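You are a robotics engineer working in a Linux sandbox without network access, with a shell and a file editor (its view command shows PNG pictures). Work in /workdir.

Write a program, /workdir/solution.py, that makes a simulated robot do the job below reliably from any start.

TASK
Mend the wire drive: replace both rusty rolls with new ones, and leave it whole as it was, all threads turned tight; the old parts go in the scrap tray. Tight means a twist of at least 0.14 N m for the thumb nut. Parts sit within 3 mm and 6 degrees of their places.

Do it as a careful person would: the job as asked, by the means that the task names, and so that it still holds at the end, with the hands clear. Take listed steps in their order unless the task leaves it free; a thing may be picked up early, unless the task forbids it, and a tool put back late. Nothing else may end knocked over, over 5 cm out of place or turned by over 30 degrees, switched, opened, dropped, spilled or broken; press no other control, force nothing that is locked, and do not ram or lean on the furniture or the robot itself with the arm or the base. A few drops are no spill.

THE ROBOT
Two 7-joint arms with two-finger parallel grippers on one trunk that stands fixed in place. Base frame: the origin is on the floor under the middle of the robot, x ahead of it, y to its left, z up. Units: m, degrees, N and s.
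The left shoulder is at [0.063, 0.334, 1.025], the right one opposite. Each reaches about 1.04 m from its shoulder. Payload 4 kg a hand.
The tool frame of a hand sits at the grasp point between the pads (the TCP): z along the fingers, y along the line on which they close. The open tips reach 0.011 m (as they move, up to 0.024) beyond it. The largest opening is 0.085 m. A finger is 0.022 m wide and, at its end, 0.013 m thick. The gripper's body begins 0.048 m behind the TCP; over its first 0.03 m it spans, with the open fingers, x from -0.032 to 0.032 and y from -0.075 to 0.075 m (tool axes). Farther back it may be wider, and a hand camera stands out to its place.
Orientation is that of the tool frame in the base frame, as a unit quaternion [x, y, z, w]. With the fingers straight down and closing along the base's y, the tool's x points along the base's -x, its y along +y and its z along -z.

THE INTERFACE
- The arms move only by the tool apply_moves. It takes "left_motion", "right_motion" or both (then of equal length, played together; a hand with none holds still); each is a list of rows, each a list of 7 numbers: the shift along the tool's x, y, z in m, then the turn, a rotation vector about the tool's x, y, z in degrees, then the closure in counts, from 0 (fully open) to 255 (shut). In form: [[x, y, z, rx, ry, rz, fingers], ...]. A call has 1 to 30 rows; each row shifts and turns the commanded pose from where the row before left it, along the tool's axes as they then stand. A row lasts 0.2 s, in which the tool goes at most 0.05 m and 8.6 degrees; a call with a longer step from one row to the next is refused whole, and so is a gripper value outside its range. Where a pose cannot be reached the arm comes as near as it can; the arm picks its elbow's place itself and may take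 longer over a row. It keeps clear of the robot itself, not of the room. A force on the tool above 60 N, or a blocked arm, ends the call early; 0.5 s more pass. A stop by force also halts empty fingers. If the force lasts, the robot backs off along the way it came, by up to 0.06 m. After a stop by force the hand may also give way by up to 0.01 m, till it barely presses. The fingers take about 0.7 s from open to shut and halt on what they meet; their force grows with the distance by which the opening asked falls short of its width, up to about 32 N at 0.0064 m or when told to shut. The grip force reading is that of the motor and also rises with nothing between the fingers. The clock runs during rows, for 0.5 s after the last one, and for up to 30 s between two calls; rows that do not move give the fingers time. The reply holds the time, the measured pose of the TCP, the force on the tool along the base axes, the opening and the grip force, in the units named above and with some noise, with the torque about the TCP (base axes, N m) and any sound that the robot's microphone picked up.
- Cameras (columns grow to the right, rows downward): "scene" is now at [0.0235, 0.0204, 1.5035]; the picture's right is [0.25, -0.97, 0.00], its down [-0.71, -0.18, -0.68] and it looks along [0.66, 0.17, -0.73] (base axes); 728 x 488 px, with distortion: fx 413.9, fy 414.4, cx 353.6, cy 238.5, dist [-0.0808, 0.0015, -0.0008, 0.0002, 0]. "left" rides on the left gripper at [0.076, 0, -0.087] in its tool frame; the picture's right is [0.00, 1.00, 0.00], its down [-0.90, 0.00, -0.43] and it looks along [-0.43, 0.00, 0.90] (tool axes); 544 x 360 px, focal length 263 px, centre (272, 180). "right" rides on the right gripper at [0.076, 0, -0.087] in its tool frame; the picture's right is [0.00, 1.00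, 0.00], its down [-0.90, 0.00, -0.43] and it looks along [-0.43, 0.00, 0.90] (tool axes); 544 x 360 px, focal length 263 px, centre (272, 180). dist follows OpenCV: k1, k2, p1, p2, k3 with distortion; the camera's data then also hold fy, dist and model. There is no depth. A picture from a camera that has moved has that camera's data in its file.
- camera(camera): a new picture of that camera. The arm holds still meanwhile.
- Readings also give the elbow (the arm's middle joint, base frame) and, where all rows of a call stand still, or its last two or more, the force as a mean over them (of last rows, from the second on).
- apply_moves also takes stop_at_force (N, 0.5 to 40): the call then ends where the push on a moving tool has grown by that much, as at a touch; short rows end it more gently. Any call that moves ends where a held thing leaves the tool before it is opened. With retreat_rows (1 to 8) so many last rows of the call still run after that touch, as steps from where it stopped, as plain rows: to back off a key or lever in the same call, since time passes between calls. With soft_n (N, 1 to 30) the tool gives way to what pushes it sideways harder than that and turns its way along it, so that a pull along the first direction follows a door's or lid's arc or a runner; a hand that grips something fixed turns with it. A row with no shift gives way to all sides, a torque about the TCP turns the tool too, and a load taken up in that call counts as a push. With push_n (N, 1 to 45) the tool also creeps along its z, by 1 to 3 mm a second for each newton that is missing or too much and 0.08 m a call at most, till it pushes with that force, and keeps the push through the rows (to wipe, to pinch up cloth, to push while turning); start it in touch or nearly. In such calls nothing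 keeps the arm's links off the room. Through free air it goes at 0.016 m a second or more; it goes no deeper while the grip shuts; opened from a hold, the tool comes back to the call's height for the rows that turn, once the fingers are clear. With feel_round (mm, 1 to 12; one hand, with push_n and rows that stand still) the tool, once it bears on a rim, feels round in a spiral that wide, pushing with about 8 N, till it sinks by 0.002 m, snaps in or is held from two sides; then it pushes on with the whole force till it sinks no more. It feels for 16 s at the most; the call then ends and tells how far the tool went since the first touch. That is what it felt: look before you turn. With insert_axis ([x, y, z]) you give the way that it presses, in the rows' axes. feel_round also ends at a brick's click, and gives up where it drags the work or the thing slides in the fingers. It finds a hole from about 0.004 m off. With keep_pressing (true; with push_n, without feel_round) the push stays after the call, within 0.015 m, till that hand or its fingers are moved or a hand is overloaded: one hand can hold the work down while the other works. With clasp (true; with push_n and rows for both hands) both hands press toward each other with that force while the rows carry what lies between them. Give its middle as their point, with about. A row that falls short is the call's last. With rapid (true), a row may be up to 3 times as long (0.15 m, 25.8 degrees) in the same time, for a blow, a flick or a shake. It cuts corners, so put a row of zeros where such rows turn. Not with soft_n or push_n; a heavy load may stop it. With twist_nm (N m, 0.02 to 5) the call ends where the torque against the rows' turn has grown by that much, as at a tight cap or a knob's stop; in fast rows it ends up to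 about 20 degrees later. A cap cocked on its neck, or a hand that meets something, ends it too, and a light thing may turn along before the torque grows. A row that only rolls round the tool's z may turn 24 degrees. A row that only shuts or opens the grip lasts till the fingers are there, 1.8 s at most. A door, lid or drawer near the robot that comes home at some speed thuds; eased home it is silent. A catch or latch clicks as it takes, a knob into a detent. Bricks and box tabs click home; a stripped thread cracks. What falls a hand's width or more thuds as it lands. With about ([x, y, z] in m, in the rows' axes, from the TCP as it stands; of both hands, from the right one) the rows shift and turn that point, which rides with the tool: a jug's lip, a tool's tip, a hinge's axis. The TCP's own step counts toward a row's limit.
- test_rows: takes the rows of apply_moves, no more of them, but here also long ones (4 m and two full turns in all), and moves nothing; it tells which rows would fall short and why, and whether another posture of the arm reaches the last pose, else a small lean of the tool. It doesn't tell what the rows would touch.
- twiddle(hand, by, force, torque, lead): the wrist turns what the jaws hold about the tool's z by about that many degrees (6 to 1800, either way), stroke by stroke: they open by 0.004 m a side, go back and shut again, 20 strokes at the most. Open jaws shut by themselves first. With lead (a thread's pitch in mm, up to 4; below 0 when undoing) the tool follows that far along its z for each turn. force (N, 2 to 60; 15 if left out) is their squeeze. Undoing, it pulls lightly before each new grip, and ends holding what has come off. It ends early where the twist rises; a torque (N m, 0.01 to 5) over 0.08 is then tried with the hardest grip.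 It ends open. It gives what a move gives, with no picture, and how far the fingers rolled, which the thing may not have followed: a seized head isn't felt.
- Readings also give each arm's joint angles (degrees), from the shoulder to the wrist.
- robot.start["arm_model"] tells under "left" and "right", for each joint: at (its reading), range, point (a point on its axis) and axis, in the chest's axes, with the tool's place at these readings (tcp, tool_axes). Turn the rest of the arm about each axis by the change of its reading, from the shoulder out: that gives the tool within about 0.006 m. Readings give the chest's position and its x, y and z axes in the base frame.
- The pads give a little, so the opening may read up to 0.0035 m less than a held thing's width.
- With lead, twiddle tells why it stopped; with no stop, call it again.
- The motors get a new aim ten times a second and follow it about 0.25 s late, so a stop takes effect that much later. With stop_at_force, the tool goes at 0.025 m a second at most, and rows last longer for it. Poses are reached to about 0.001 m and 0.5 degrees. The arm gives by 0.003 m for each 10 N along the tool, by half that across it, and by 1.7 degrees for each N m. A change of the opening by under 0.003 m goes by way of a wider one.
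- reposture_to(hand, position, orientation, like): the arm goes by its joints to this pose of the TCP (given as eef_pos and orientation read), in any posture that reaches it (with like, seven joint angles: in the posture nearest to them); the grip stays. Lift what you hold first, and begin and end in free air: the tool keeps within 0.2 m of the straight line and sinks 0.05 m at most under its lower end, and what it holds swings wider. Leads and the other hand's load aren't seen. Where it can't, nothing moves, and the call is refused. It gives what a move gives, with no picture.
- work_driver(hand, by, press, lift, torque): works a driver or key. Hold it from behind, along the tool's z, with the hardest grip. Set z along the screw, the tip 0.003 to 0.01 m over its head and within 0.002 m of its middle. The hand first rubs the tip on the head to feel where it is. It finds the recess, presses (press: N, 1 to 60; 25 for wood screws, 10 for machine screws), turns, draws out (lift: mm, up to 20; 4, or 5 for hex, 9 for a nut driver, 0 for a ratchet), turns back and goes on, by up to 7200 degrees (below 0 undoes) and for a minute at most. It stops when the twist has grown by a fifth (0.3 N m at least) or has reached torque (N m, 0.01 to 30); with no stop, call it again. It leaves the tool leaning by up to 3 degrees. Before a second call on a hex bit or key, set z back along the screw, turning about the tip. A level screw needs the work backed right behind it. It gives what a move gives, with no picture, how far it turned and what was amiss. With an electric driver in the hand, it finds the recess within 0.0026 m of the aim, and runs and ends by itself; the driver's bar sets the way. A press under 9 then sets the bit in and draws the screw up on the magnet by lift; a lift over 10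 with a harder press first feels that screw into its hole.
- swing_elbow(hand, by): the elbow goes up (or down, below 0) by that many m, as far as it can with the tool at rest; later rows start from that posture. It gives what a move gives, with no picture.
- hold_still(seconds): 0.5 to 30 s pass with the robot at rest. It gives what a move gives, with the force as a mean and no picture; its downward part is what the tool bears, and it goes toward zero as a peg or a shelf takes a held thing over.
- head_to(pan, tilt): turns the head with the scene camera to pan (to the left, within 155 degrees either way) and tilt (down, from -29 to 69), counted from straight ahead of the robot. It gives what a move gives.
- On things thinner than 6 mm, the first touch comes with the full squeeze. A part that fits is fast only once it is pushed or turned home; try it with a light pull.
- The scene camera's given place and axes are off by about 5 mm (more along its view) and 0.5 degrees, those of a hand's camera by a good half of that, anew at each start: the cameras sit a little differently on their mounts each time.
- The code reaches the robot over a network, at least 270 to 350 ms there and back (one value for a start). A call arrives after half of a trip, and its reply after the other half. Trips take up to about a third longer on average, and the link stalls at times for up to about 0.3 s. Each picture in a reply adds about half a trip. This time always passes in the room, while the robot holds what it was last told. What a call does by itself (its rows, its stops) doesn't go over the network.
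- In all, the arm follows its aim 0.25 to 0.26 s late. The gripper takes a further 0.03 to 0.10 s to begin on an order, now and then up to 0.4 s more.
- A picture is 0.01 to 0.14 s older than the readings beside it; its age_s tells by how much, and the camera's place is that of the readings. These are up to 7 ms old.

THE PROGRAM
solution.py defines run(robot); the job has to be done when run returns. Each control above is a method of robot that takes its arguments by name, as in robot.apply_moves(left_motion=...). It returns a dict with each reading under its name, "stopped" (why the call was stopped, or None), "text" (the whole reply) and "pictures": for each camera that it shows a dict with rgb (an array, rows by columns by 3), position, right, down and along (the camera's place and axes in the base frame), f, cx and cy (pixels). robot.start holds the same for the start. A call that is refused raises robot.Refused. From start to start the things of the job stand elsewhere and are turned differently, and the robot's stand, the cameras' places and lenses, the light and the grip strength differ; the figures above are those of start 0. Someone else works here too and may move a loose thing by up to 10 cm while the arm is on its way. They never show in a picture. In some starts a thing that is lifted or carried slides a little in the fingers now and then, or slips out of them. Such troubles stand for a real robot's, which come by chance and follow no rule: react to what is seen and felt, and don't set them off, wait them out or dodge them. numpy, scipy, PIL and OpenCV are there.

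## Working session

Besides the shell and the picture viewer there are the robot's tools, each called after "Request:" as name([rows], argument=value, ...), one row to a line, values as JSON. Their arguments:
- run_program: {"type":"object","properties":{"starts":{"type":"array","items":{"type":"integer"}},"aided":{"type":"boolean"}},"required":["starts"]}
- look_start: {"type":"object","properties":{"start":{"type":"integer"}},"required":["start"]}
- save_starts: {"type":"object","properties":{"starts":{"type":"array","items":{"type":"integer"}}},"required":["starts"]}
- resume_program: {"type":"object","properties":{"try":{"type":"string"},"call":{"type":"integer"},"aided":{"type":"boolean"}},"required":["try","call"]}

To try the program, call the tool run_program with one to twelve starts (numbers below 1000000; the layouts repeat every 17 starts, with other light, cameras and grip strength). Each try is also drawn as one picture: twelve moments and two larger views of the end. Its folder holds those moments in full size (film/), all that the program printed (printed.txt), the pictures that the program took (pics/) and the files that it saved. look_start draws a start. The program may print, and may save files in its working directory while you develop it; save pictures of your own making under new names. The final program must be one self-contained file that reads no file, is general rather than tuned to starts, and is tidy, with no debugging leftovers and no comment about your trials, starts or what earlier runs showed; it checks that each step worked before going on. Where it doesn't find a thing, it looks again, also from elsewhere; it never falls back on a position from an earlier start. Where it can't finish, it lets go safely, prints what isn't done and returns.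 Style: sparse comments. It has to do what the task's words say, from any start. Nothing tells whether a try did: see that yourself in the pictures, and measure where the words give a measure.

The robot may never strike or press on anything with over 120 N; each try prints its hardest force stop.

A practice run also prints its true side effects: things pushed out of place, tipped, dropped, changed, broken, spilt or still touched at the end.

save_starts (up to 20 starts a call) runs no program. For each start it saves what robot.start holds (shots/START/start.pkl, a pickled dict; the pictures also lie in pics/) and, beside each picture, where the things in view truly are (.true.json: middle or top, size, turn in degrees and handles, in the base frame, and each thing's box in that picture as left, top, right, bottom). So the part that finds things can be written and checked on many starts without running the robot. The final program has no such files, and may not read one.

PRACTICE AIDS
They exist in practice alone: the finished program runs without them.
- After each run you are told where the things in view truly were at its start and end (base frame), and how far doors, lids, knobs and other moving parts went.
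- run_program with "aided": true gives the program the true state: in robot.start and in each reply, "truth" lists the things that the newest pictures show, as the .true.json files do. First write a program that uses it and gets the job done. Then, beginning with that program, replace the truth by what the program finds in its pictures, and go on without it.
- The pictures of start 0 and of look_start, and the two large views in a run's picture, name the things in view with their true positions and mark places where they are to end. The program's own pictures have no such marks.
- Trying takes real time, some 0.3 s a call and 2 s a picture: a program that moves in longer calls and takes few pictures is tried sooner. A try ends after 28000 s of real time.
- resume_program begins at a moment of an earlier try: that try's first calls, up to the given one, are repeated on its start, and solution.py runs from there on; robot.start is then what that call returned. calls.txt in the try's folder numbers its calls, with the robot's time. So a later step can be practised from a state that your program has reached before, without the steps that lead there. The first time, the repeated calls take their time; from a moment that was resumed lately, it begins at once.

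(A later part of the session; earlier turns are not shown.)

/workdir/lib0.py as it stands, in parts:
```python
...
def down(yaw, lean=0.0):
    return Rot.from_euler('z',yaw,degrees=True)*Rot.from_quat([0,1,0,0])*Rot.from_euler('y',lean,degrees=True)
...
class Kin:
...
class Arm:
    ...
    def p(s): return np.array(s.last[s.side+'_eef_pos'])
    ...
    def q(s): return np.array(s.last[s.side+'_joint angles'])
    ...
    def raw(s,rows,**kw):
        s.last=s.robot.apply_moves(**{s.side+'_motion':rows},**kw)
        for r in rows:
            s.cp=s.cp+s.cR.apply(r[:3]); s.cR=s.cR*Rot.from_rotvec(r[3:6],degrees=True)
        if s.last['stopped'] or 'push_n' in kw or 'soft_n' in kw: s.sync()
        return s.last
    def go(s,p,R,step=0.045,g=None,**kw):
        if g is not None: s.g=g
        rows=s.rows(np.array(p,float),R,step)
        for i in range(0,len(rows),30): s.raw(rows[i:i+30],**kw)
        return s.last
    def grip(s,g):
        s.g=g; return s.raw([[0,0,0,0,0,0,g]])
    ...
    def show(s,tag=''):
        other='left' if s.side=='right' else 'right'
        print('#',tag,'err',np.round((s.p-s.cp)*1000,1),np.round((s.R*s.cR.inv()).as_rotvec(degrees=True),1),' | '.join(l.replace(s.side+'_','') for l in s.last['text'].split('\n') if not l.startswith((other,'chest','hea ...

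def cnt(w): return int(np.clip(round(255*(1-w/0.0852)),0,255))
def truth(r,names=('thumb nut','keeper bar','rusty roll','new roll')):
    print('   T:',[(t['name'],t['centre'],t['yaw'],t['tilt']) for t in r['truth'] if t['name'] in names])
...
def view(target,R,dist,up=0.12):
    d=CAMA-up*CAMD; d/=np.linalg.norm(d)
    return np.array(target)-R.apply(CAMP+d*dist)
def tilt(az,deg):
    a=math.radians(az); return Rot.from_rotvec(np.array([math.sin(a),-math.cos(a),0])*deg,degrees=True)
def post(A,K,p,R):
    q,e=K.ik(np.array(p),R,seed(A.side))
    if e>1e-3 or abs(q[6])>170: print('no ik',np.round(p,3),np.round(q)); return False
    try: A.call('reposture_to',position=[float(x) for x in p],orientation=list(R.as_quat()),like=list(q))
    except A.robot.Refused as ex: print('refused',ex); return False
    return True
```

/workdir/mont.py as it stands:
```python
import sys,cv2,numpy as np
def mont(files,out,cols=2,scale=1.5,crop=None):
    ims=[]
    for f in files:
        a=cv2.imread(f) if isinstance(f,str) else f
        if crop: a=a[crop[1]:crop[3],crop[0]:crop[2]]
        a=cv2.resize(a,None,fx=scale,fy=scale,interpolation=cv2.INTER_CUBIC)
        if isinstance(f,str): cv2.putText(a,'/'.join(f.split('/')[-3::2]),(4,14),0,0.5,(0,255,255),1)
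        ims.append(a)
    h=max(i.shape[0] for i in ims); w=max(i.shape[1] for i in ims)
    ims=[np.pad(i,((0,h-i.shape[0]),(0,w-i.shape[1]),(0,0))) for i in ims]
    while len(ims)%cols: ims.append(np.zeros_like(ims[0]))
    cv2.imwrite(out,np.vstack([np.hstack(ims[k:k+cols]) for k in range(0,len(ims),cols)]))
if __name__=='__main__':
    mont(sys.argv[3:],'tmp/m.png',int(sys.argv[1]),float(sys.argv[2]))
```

View /workdir/tmp/m.png

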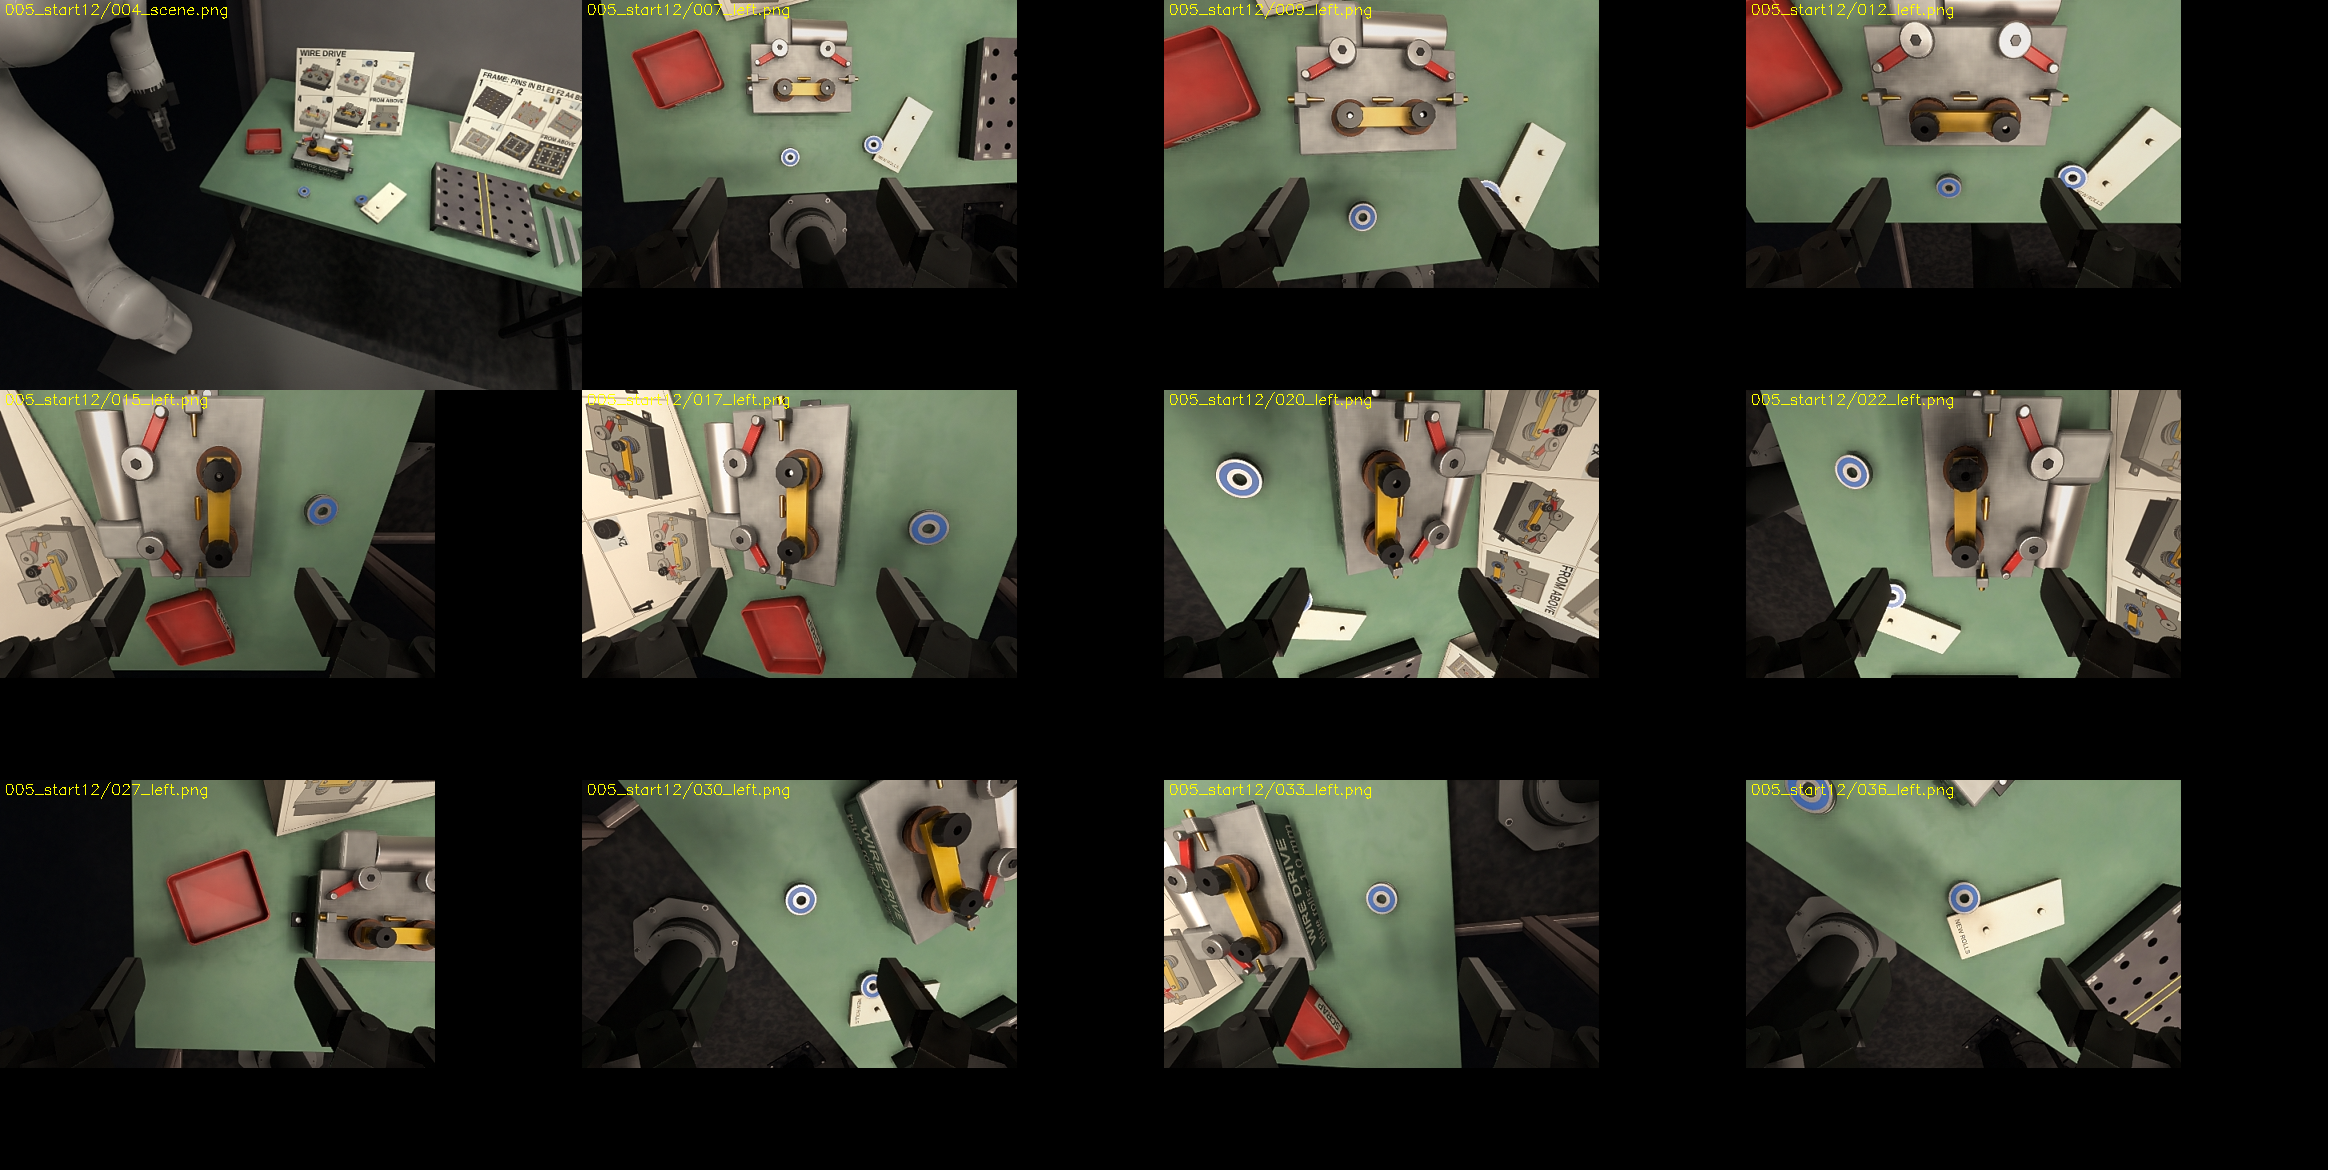

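```bash
cd /workdir; cat lib0.py > solution.py; cat >> solution.py <<'EOF'
def run(robot):
    A={s:Arm(robot,s) for s in('left','right')}; K={s:Kin(robot.start,s) for s in A}
    for pan in (70,-80,130):
        robot.head_to(pan=pan,tilt=30); robot.camera(camera='scene')
    robot.head_to(pan=60,tilt=35)
    A['left'].show()
    post(A['left'],K['left'],[0.25,0.60,1.08],down(55+180)); A['left'].show(); print(A['left'].last['left_elbow'],A['left'].last['left_orientation'])
    robot.camera(camera='scene')
EOF
```

```text
(no output)
```

Request:
run_program(starts=[12,13], aided=true)

```text
start 12: the program ran to its end; ended at 18 s after 9 calls; force stops 1, the hardest at 69 N; side effects: none; picture: runs/006_start12/film.png
truly, at the start (base frame, m): new roll middle [0.594, -0.041, 0.752], turned 44.0 degrees; new roll middle [0.572, 0.144, 0.746], turned 107.0 degrees; keeper bar middle [0.704, 0.12, 0.819], turned -90.0 degrees; thumb nut middle [0.704, 0.156, 0.833], turned -90.0 degrees; thumb nut middle [0.704, 0.084, 0.833], turned -90.0 degrees; rusty roll middle [0.704, 0.156, 0.809], turned -90.0 degrees; rusty roll middle [0.704, 0.084, 0.809], turned -90.0 degrees; scrap top [0.747, 0.351, 0.744], turned -69.0 degrees; roll board middle [0.613, -0.111, 0.75], turned -119.0 degrees; scrap tray middle [0.747, 0.351, 0.755], turned -69.0 degrees
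truly, at the end (base frame, m): new roll middle [0.594, -0.041, 0.752], turned 44.0 degrees; new roll middle [0.572, 0.144, 0.746], turned 107.0 degrees; keeper bar middle [0.704, 0.12, 0.819], turned -90.0 degrees; thumb nut middle [0.704, 0.156, 0.833], turned -90.0 degrees; thumb nut middle [0.704, 0.084, 0.833], turned -90.0 degrees; rusty roll middle [0.704, 0.156, 0.809], turned -90.0 degrees; rusty roll middle [0.704, 0.084, 0.809], turned -90.0 degrees; scrap top [0.747, 0.351, 0.744], turned -69.0 degrees; roll board middle [0.613, -0.111, 0.75], turned -119.0 degrees; scrap tray middle [0.747, 0.351, 0.755], turned -69.0 degrees
#  err [0. 0. 0.] [0. 0. 0.] time_s: 0.0 | eef_pos: [0.4947, 0.3853, 1.0462] | force: [-0.8, -0.6, -0.1] | ft_torque: [0.0, 0.03, -0.01] | grip_width: 0.0852 | finger_force: 0.1 | joint angles: [34.5, 26.8, 65.5, 86.1, -24.4, 82.7, -148.3]
#  err [0. 0. 0.] [0. 0. 0.] time_s: 17.0 | eef_pos: [0.4293, 0.4696, 1.0345] | force: [0.6, -1.9, -0.5] | ft_torque: [0.03, 0.04, -0.04] | grip_width: 0.0852 | finger_force: 0.1 | joint angles: [12.6, 13.8, 39.5, 95.7, -6.2, 72.6, -104.7] | the left forearm leant on something, up to 24 N | stops so far: 1, the hardest at 69 N | stopped (left hand): the force on the tool passed its limit at 69 N (the readings are from after the stop); the commanded pose is now the measured one
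[0.1622, 0.3141, 1.4345] [0.402, 0.915, 0.023, -0.013]

start 13: the program ran to its end; ended at 17 s after 9 calls; force stops 0; side effects: none; picture: runs/006_start13/film.png
truly, at the start (base frame, m): new roll middle [0.405, -0.401, 0.746], turned 23.0 degrees; new roll middle [0.391, -0.671, 0.756], turned 16.0 degrees; keeper bar middle [0.512, -0.483, 0.819], turned -135.0 degrees; thumb nut middle [0.538, -0.458, 0.833], turned -135.0 degrees; thumb nut middle [0.487, -0.509, 0.833], turned -135.0 degrees; rusty roll middle [0.538, -0.458, 0.809], turned -135.0 degrees; rusty roll middle [0.487, -0.509, 0.809], turned -135.0 degrees; scrap top [0.591, -0.263, 0.744], turned -137.0 degrees; roll board middle [0.387, -0.618, 0.75], turned -128.0 degrees; scrap tray middle [0.591, -0.263, 0.755], turned -137.0 degrees
truly, at the end (base frame, m): new roll middle [0.405, -0.401, 0.746], turned 23.0 degrees; new roll middle [0.391, -0.671, 0.756], turned 16.0 degrees; keeper bar middle [0.512, -0.483, 0.819], turned -135.0 degrees; thumb nut middle [0.538, -0.458, 0.833], turned -135.0 degrees; thumb nut middle [0.487, -0.509, 0.833], turned -135.0 degrees; rusty roll middle [0.538, -0.458, 0.809], turned -135.0 degrees; rusty roll middle [0.487, -0.509, 0.809], turned -135.0 degrees; scrap top [0.591, -0.263, 0.744], turned -137.0 degrees; roll board middle [0.387, -0.618, 0.75], turned -128.0 degrees; scrap tray middle [0.591, -0.263, 0.755], turned -137.0 degrees
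#  err [0. 0. 0.] [0. 0. 0.] time_s: 0.0 | eef_pos: [0.5407, -0.0531, 1.084] | force: [0.7, -0.1, -1.3] | ft_torque: [-0.03, 0.0, 0.01] | grip_width: 0.0853 | finger_force: 0.1 | joint angles: [38.6, 48.0, 0.6, 25.9, -0.5, 106.1, 141.7]
#  err [0. 0. 0.] [0. 0. 0.] time_s: 16.1 | eef_pos: [0.5477, -0.003, 1.0894] | force: [1.8, 0.2, -0.3] | ft_torque: [-0.01, 0.15, -0.02] | grip_width: 0.0853 | finger_force: 0.1 | joint angles: [33.5, 43.0, -1.9, 35.0, 1.1, 102.6, 123.7] | the left forearm leant on something, up to 64 N | hardest press of base, trunk or arm so far: 60 N | stops so far: 1 | stopped (left hand): the arm was blocked (forearm on something outside); the commanded pose is now the measured one
[0.302, 0.1765, 1.3319] [-0.188, 0.982, 0.002, -0.005]
```

```bash
cd /workdir; python3 - <<'EOF'
import glob,cv2,numpy as np
from mont import mont
fs=[f for s in (12,13) for f in sorted(glob.glob(f'runs/006_start{s}/pics/*scene.png'))[1:]]
mont([(255*(cv2.imread(f)/255.)**0.45).astype(np.uint8) for f in fs],'tmp/m.png',4,0.62)
EOF
```

```text
(no output)
```

View /workdir/tmp/m.png

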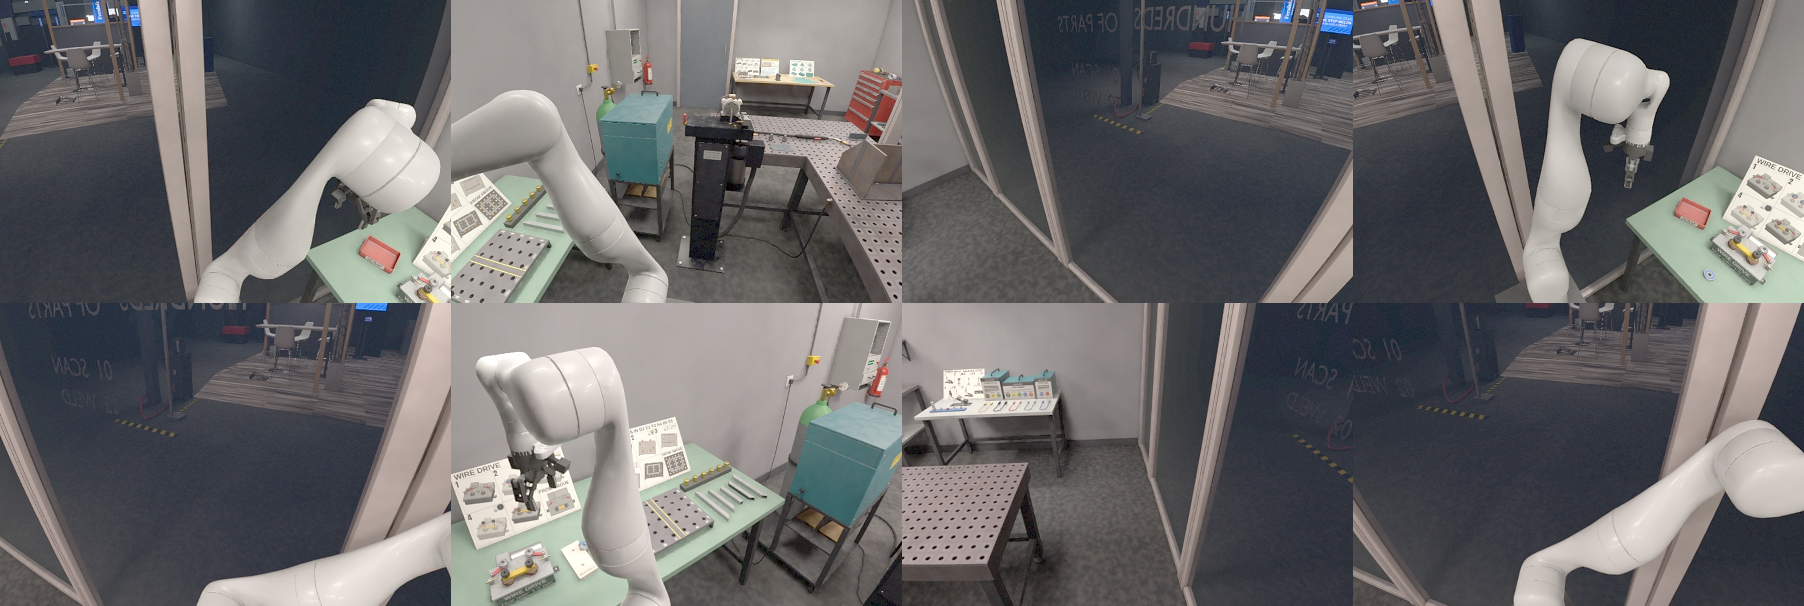

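```bash
cd /workdir; python3 - <<'EOF'
s=open('lib0.py').read()
i=s.index("        print('#',tag")
j=s.index("\n",i)
s=s[:i]+'''        keep=[l.replace(s.side+'_','') for l in s.last['text'].split('\\n') if not l.startswith((other,'chest','head',s.side+'_elbow',s.side+'_orient',s.side+' joints allow',s.side+'_joint',s.side+'_finger'))]
        t=' '.join(keep)
        for a,b in (('time_s: ','t'),('eef_pos: ',''),('mean force: ','mF'),('force: ','F'),('ft_torque: ','T'),('grip_width: ','w'),(', ',' '),('the commanded pose','cp'),('the force on the tool changed by as much as was asked','touch')): t=t.replace(a,b)
        print('#',tag,t,'j7',round(s.q[6]))'''+s[j:]
open('lib0.py','w').write(s)
EOF
cat lib0.py > solution.py; cat >> solution.py <<'EOF'
def run(robot):
    L=Arm(robot,'left'); L.g=cnt(0.036); Rt=Arm(robot,'right')
    cam=lambda: robot.camera(camera='left')
    Rt.go([0.42,-0.42,1.1],down(0))
    R=down(-90)
    def up(z=0.89): L.go([*L.cp[:2],z],L.cR)
    def put(xy,z,w):
        L.go([*xy,0.89],R); L.go([*xy,z+0.008],R); L.go([*xy,z-0.008],R,stop_at_force=4); L.show('put'); L.grip(cnt(w)); L.go(L.cp+[0,0,0.04],R); cam(); up()
    L.go([0.704,0.17,0.87],R); cam()
    L.go([0.704,0.17,0.840],R,g=cnt(0.032)); L.grip(255); L.show('bar')
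    for k in range(3): L.go(L.cp+[0,0,0.005],R); L.show('lift')
    up(); truth(cam(),['keeper bar'])
    L.go([0.55,0.0,0.89],R); L.go([0.55,0.0,0.80],R); cam()
    put([0.55,0.0],0.765,0.034)
    for y,t in((0.206,[0.615,0.365]),(0.134,[0.63,0.318])):
        L.go([0.704,y,0.89],R,g=cnt(0.052)); cam(); L.go([0.704,y,0.8266],R); L.grip(255); L.show('rusty')
        for k in range(3): L.go(L.cp+[0,0,0.008],R); L.show('lift')
        up(); truth(cam(),['rusty roll']); put(t,0.768,0.048)
    L.g=0
    c=[0.704,0.17,0.805]
    for RR,d in((R,0.19),(tilt(90,-25)*R,0.19),(tilt(0,25)*down(-150),0.2),(tilt(0,35)*R,0.2)):
        L.go(view(c,RR,d),RR); cam()
    L.go([0.68,0.17,0.92],R)
    for src,y,off in(([0.636,0.033],0.134,0.002),([0.619,0.189],0.206,0.0)):
        L.go([*src,0.89],R,g=cnt(0.054)); L.go([*src,0.80],R); cam(); L.go([*src,0.755],R,stop_at_force=4); L.show('table'); L.go(L.cp+[0,0,0.003],R); L.grip(255); L.show('new')
        L.go(L.cp+[0,0,0.04],R); truth(cam(),['new roll'])
        up(); L.go([0.704,y+off,0.89],R); L.go([0.704,y+off,0.860],R); truth(cam(),['new roll']); L.show('over')
        L.go([0.704,y+off,0.82],R,stop_at_force=4); L.show('touch'); truth(cam(),['new roll'])
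        L.raw([[0]*6+[255]]*3,push_n=10,feel_round=4); L.show('feel'); truth(cam(),['new roll'])
        if L.p[2]>0.83:
            L.go(L.cp-[0,0,0.03],L.cR,stop_at_force=6); L.show('again')
            L.raw([[0]*6+[255]]*3,push_n=10,feel_round=4); L.show('feel'); truth(cam(),['new roll'])
        L.grip(cnt(0.052)); up(); truth(cam(),['new roll'])
    b=[t for t in L.robot.camera(camera='scene')['truth']+cam()['truth'] if t['name']=='keeper bar']
    b=b[0]['centre'] if b else [0.55,0,0]
    L.go([*b[:2],0.89],R,g=cnt(0.036)); L.go([*b[:2],0.79],R); L.go([*b[:2],0.755],R,stop_at_force=4); L.show('table'); L.go(L.cp+[0,0,0.002],R); L.grip(255); L.show('bar'); up()
    L.go([0.704,0.17,0.89],R); L.go([0.704,0.17,0.862],R); truth(cam(),['keeper bar']); L.show('over')
    L.go([0.704,0.17,0.83],R,stop_at_force=4); L.show('touch'); truth(cam(),['keeper bar'])
    L.raw([[0]*6+[255]]*3,push_n=10,feel_round=3); L.show('feel')
    L.grip(cnt(0.032)); up(); truth(cam())
    L.go([0.56,0.098,0.89],R,g=cnt(0.04)); L.go([0.56,0.098,0.80],R); cam(); L.go([0.56,0.098,0.769],R); L.grip(255); L.go(L.cp+[0,0,0.03],R); truth(cam(),['thumb nut']); up()
    L.go([0.704,0.134,0.89],R); L.go([0.704,0.134,0.87],R); L.show('over'); truth(cam(),['thumb nut'])
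EOF
```

```text
(no output)
```

Request:
resume_program(try="004_start0", call=66, aided=true)

```text
start 0: the program ran to its end; ended at 608 s after 133 calls; force stops 0; side effects: wd nut1 on the floor; picture: runs/007_start0/film.png
truly, at the start (base frame, m): new roll middle [0.636, 0.033, 0.746], turned -52.0 degrees; new roll middle [0.619, 0.189, 0.746], turned -20.0 degrees; keeper bar middle [0.704, 0.17, 0.819], turned -90.0 degrees; thumb nut middle [0.704, 0.206, 0.833], turned -90.0 degrees; thumb nut middle [0.704, 0.134, 0.833], turned -90.0 degrees; rusty roll middle [0.704, 0.206, 0.809], turned -90.0 degrees; rusty roll middle [0.704, 0.134, 0.809], turned -90.0 degrees; scrap top [0.622, 0.343, 0.744], turned -66.0 degrees; scrap tray middle [0.622, 0.343, 0.755], turned -66.0 degrees
truly, at the end (base frame, m): 
F[0.0 0.0 -0.3] T[0.0 0.0 -0.04] w0.0 stops so far: 4 j7 -89
# touch t514.9 [0.7027 0.204 0.8583] F[-0.4 -0.2 0.5] T[0.02 0.0 -0.02] w0.0 stops so far: 4 stopped in row 1 (left hand): touch; cp now lies on the row's line as far along as the tool got j7 -89
   T: [('new roll', [0.584, 0.0, 0.76], 88.0, 90), ('new roll', [0.619, 0.189, 0.746], -20.0, 0)]
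# feel t532.8 [0.7012 0.2037 0.8582] F[3.1 -0.8 8.2] mF[2.92 -0.76 7.85] T[0.01 -0.1 -0.03] w0.0 the left tool went since the first touch: [-0.0015 -0.0004 0.0] stops so far: 4 j7 -88
   T: [('new roll', [0.584, 0.0, 0.76], 88.0, 90), ('new roll', [0.619, 0.189, 0.746], -20.0, 0)]
# again t534.7 [0.7008 0.2037 0.8582] F[0.0 -0.1 0.6] T[-0.01 -0.01 -0.01] w0.0 stops so far: 4 stopped in row 1 (left hand): touch; cp now lies on the row's line as far along as the tool got j7 -88
# feel t552.2 [0.7062 0.2071 0.8585] F[-2.5 3.7 9.7] mF[-1.76 2.06 7.87] T[0.11 0.09 0.0] w0.0 the left tool went since the first touch: [0.0053 0.0031 0.0] stops so far: 4 j7 -88
   T: [('new roll', [0.584, 0.0, 0.76], 88.0, 90), ('new roll', [0.619, 0.189, 0.746], -20.0, 0)]
   T: [('new roll', [0.584, 0.0, 0.76], 88.0, 90), ('new roll', [0.619, 0.189, 0.746], -20.0, 0)]
# table t562.4 [0.6185 0.139 0.784] F[-0.8 -0.7 0.8] T[0.01 -0.05 -0.02] w0.0363 stops so far: 4 stopped in row 1 (left hand): touch; cp now lies on the row's line as far along as the tool got j7 -91
# bar t565.6 [0.6176 0.1386 0.7861] F[0.1 0.1 0.3] mF[0.15 -0.05 0.49] T[-0.01 -0.02 -0.01] w0.0 stops so far: 4 j7 -91
   T: [('keeper bar', [0.619, 0.144, 0.744], -144.0, 180)]
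# over t569.7 [0.7022 0.17 0.8609] F[0.5 1.3 -0.2] T[-0.01 -0.01 0.02] w0.0 stops so far: 4 j7 -93
# touch t572.4 [0.7031 0.1684 0.8306] F[-0.3 0.0 0.9] T[0.01 0.04 -0.04] w0.0 stops so far: 4 j7 -93
   T: [('keeper bar', [0.619, 0.144, 0.744], -144.0, 180)]
# feel t591.2 [0.7004 0.1667 0.8192] F[3.5 -0.2 7.2] mF[2.55 0.42 7.49] T[-0.05 -0.02 -0.07] w0.0 the left tool went since the first touch: [-0.0031 -0.0021 0.0] stops so far: 4 j7 -92
   T: [('new roll', [0.584, 0.0, 0.76], 88.0, 90), ('new roll', [0.619, 0.189, 0.746], -20.0, 0), ('keeper bar', [0.619, 0.144, 0.744], -144.0, 180), ('thumb nut', [0.549, 0.123, 0.749], -98.0, 0), ('thumb nut', [-0.23, 0.438, 0.013], -43.0, 90), ('rusty roll', [0.705, 0.206, 0.809], -90.0, 0), ('rusty roll', [0.542, 0.09, 0.746], -140.0, 180)]
   T: []
# over t607.1 [0.7021 0.134 0.8723] F[-0.1 0.4 1.4] T[-0.04 0.01 -0.01] w0.0 stops so far: 4 j7 -97
   T: []
```

```bash
cd /workdir; cat runs/007*/printed.txt | cut -c1-330; ls runs/007*/pics/*.png | xargs -n1 basename | tr '\n' ' '
```

```text
# bar t371.7 [0.7034 0.1712 0.8431] F[-0.2 -0.1 0.6] mF[0.37 0.17 0.04] T[-0.03 0.01 0.01] w0.0201 j7 -88
# lift t372.8 [0.7034 0.1713 0.8476] F[0.8 -0.1 -0.3] T[-0.03 0.0 0.05] w0.0201 j7 -88
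# lift t373.8 [0.7035 0.1708 0.8502] F[-0.1 1.0 -4.8] T[0.18 -0.04 -0.01] w0.0201 j7 -88
# lift t374.9 [0.7032 0.1707 0.8525] F[1.0 -0.9 -10.6] T[0.28 -0.02 0.02] w0.0201 j7 -88
   T: [('keeper bar', [0.702, 0.167, 0.835], -87.0, 20)]
# put t386.1 [0.5519 0.0004 0.7639] F[-1.2 0.1 1.7] T[-0.01 0.01 0.01] w0.0002 stopped in row 1 (left hand): touch; cp now lies on the row's line as far along as the tool got j7 -99
# rusty t400.9 [0.6968 0.207 0.8437] F[-17.6 3.4 26.5] mF[-17.2 2.9 26.12] T[0.12 1.07 -0.02] w0.0254 j7 -85
# lift t401.9 [0.6971 0.207 0.8438] F[-13.1 1.8 14.2] T[0.04 1.12 0.02] w0.0247 j7 -85
# lift t403.0 [0.704 0.2067 0.8475] F[0.7 -0.3 4.4] T[0.02 0.09 0.06] w0.0057 j7 -84
# lift t404.1 [0.7039 0.2067 0.8474] F[4.0 1.5 -7.2] T[-0.06 -0.07 -0.06] w0.0057 j7 -84
   T: [('rusty roll', [0.705, 0.206, 0.809], -90.0, 0), ('rusty roll', [0.704, 0.134, 0.809], -90.0, 0)]
# put t410.7 [0.7002 0.2163 0.8499] F[1.0 -0.2 -0.9] T[0.04 -0.01 0.0] w0.006 stops so far: 3 stopped in row 1 (left hand): touch; cp now lies on the row's line as far along as the tool got j7 -65
# rusty t421.2 [0.704 0.1347 0.8255] F[0.3 0.2 -0.5] mF[0.07 0.29 -0.18] T[0.01 -0.05 0.02] w0.0399 stops so far: 3 j7 -89
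# lift t422.2 [0.7045 0.1347 0.8324] F[0.6 -0.1 -3.4] T[-0.03 -0.01 0.02] w0.0399 stops so far: 3 j7 -90
# lift t423.3 [0.7041 0.1348 0.8325] F[4.8 -1.0 -14.4] T[-0.02 -0.05 -0.01] w0.0399 stops so far: 3 j7 -90
# lift t424.4 [0.7034 0.1349 0.8327] F[6.4 -2.8 -15.5] T[-0.09 -0.17 0.02] w0.0399 stops so far: 3 j7 -90
   T: [('rusty roll', [0.705, 0.206, 0.809], -90.0, 0), ('rusty roll', [0.703, 0.132, 0.829], -76.0, 3)]
# put t431.3 [0.6332 0.3162 0.7678] F[0.3 0.2 1.3] T[0.02 0.07 -0.02] w0.0 stops so far: 4 stopped in row 1 (left hand): touch; cp now lies on the row's line as far along as the tool got j7 -61
# table t456.1 [0.6365 0.0329 0.7602] F[-0.6 0.4 0.9] T[0.06 -0.04 -0.02] w0.0541 stops so far: 4 stopped in row 2 (left hand): touch; cp now lies on the row's line as far along as the tool got j7 -100
# new t458.6 [0.6363 0.033 0.7645] F[0.0 0.3 -0.7] mF[0.11 0.06 -0.06] T[-0.01 0.01 -0.01] w0.0396 stops so far: 4 j7 -100
   T: [('new roll', [0.636, 0.033, 0.785], -52.0, 0), ('new roll', [0.619, 0.189, 0.746], -20.0, 0)]
   T: [('new roll', [0.704, 0.136, 0.843], -52.0, 0), ('new roll', [0.619, 0.189, 0.746], -20.0, 0)]
# over t465.6 [0.7043 0.1363 0.8612] F[0.5 -0.5 -1.0] T[0.0 0.0 -0.01] w0.0396 stops so far: 4 j7 -95
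# touch t468.0 [0.7048 0.1361 0.8478] F[-0.1 0.0 1.2] T[0.02 -0.01 -0.04] w0.0396 stops so far: 4 stopped in row 1 (left hand): touch; cp now lies on the row's line as far along as the tool got j7 -94
   T: [('new roll', [0.705, 0.137, 0.83], -52.0, 0), ('new roll', [0.619, 0.189, 0.746], -20.0, 0)]
# feel t475.6 [0.7016 0.1352 0.8477] F[0.1 -0.3 0.8] mF[-0.21 -1.97 6.27] T[0.0 0.0 -0.02] w0.0396 the left tool went since the first touch: [-0.0032 -0.001 -0.0001] stops so far: 4 stopped in row 3 (left hand): it sank and bears again or is held from two sides; cp is now the measured one j7 -93
   T: [('new roll', [0.702, 0.136, 0.829], -52.0, 1), ('new roll', [0.619, 0.189, 0.746], -20.0, 0)]
# again t477.6 [0.7024 0.1343 0.8467] F[0.5 -1.9 0.0] T[-0.05 -0.05 0.01] w0.0396 stops so far: 4 stopped in row 1 (left hand): touch; cp now lies on the row's line as far along as the tool got j7 -93
# feel t495.1 [0.7032 0.1334 0.8455] F[1.2 -1.4 5.2] mF[0.18 -1.04 6.81] T[-0.01 -0.1 -0.03] w0.0388 the left tool went since the first touch: [0.0004 -0.0008 -0.0008] stops so far: 4 j7 -93
   T: [('new roll', [0.704, 0.134, 0.828], -47.0, 6), ('new roll', [0.619, 0.189, 0.746], -20.0, 0)]
   T: [('new roll', [0.704, 0.134, 0.828], -47.0, 7), ('new roll', [0.619, 0.189, 0.746], -20.0, 0)]
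# table t504.7 [0.6196 0.191 0.7769] F[-1.4 0.2 1.3] T[-0.02 -0.02 -0.04] w0.0543 stops so far: 4 stopped in row 2 (left hand): touch; cp now lies on the row's line as far along as the tool got j7 -84
# new t507.5 [0.6186 0.1909 0.7802] F[-0.4 -0.3 -0.3] mF[1.07 0.25 1.63] T[-0.01 -0.01 0.0] w0.0 stops so far: 4 j7 -84
   T: [('new roll', [0.584, 0.0, 0.76], 88.0, 90), ('new roll', [0.619, 0.189, 0.746], -20.0, 0)]
   T: [('new roll', [0.584, 0.0, 0.76], 88.0, 90), ('new roll', [0.619, 0.189, 0.746], -20.0, 0)]
# over t512.9 [0.7028 0.2043 0.8604] F[0.0 0.0 -0.3] T[0.0 0.0 -0.04] w0.0 stops so far: 4 j7 -89
# touch t514.9 [0.7027 0.204 0.8583] F[-0.4 -0.2 0.5] T[0.02 0.0 -0.02] w0.0 stops so far: 4 stopped in row 1 (left hand): touch; cp now lies on the row's line as far along as the tool got j7 -89
   T: [('new roll', [0.584, 0.0, 0.76], 88.0, 90), ('new roll', [0.619, 0.189, 0.746], -20.0, 0)]
# feel t532.8 [0.7012 0.2037 0.8582] F[3.1 -0.8 8.2] mF[2.92 -0.76 7.85] T[0.01 -0.1 -0.03] w0.0 the left tool went since the first touch: [-0.0015 -0.0004 0.0] stops so far: 4 j7 -88
   T: [('new roll', [0.584, 0.0, 0.76], 88.0, 90), ('new roll', [0.619, 0.189, 0.746], -20.0, 0)]
# again t534.7 [0.7008 0.2037 0.8582] F[0.0 -0.1 0.6] T[-0.01 -0.01 -0.01] w0.0 stops so far: 4 stopped in row 1 (left hand): touch; cp now lies on the row's line as far along as the tool got j7 -88
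# feel t552.2 [0.7062 0.2071 0.8585] F[-2.5 3.7 9.7] mF[-1.76 2.06 7.87] T[0.11 0.09 0.0] w0.0 the left tool went since the first touch: [0.0053 0.0031 0.0] stops so far: 4 j7 -88
   T: [('new roll', [0.584, 0.0, 0.76], 88.0, 90), ('new roll', [0.619, 0.189, 0.746], -20.0, 0)]
   T: [('new roll', [0.584, 0.0, 0.76], 88.0, 90), ('new roll', [0.619, 0.189, 0.746], -20.0, 0)]
# table t562.4 [0.6185 0.139 0.784] F[-0.8 -0.7 0.8] T[0.01 -0.05 -0.02] w0.0363 stops so far: 4 stopped in row 1 (left hand): touch; cp now lies on the row's line as far along as the tool got j7 -91
# bar t565.6 [0.6176 0.1386 0.7861] F[0.1 0.1 0.3] mF[0.15 -0.05 0.49] T[-0.01 -0.02 -0.01] w0.0 stops so far: 4 j7 -91
   T: [('keeper bar', [0.619, 0.144, 0.744], -144.0, 180)]
# over t569.7 [0.7022 0.17 0.8609] F[0.5 1.3 -0.2] T[-0.01 -0.01 0.02] w0.0 stops so far: 4 j7 -93
# touch t572.4 [0.7031 0.1684 0.8306] F[-0.3 0.0 0.9] T[0.01 0.04 -0.04] w0.0 stops so far: 4 j7 -93
   T: [('keeper bar', [0.619, 0.144, 0.744], -144.0, 180)]
# feel t591.2 [0.7004 0.1667 0.8192] F[3.5 -0.2 7.2] mF[2.55 0.42 7.49] T[-0.05 -0.02 -0.07] w0.0 the left tool went since the first touch: [-0.0031 -0.0021 0.0] stops so far: 4 j7 -92
   T: [('new roll', [0.584, 0.0, 0.76], 88.0, 90), ('new roll', [0.619, 0.189, 0.746], -20.0, 0), ('keeper bar', [0.619, 0.144, 0.744], -144.0, 180), ('thumb nut', [0.549, 0.123, 0.749], -98.0, 0), ('thumb nut', [-0.23, 0.438, 0.013], -43.0, 90), ('rusty roll', [0.705, 0.206, 0.809], -90.0, 0), ('rusty roll', [0.542, 0.09, 0.746
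   T: []
# over t607.1 [0.7021 0.134 0.8723] F[-0.1 0.4 1.4] T[-0.04 0.01 -0.01] w0.0 stops so far: 4 j7 -97
   T: []
085_left.png 092_left.png 095_left.png 102_left.png 105_left.png 112_left.png 119_left.png 122_left.png 129_left.png 136_left.png 139_left.png 141_left.png 143_left.png 145_left.png 150_left.png 155_left.png 159_left.png 161_left.png 163_left.png 167_left.png 170_left.png 173_left.png 179_left.png 183_left.png 185_left.png 188_left.png 191_left.png 194_left.png 195_scene.png 196_left.png 205_left.png 207_left.png 212_left.png 215_left.png 219_left.png 223_left.png 
```

```bash
cd /workdir; python3 - <<'EOF'
from mont import mont
mont([f'runs/007_start0/pics/{i:03d}_left.png' for i in (85,92,122,139,141,143,145,159,161)],'tmp/m.png',3,1.9,crop=(130,60,430,310))
EOF
```

```text
(no output)
```

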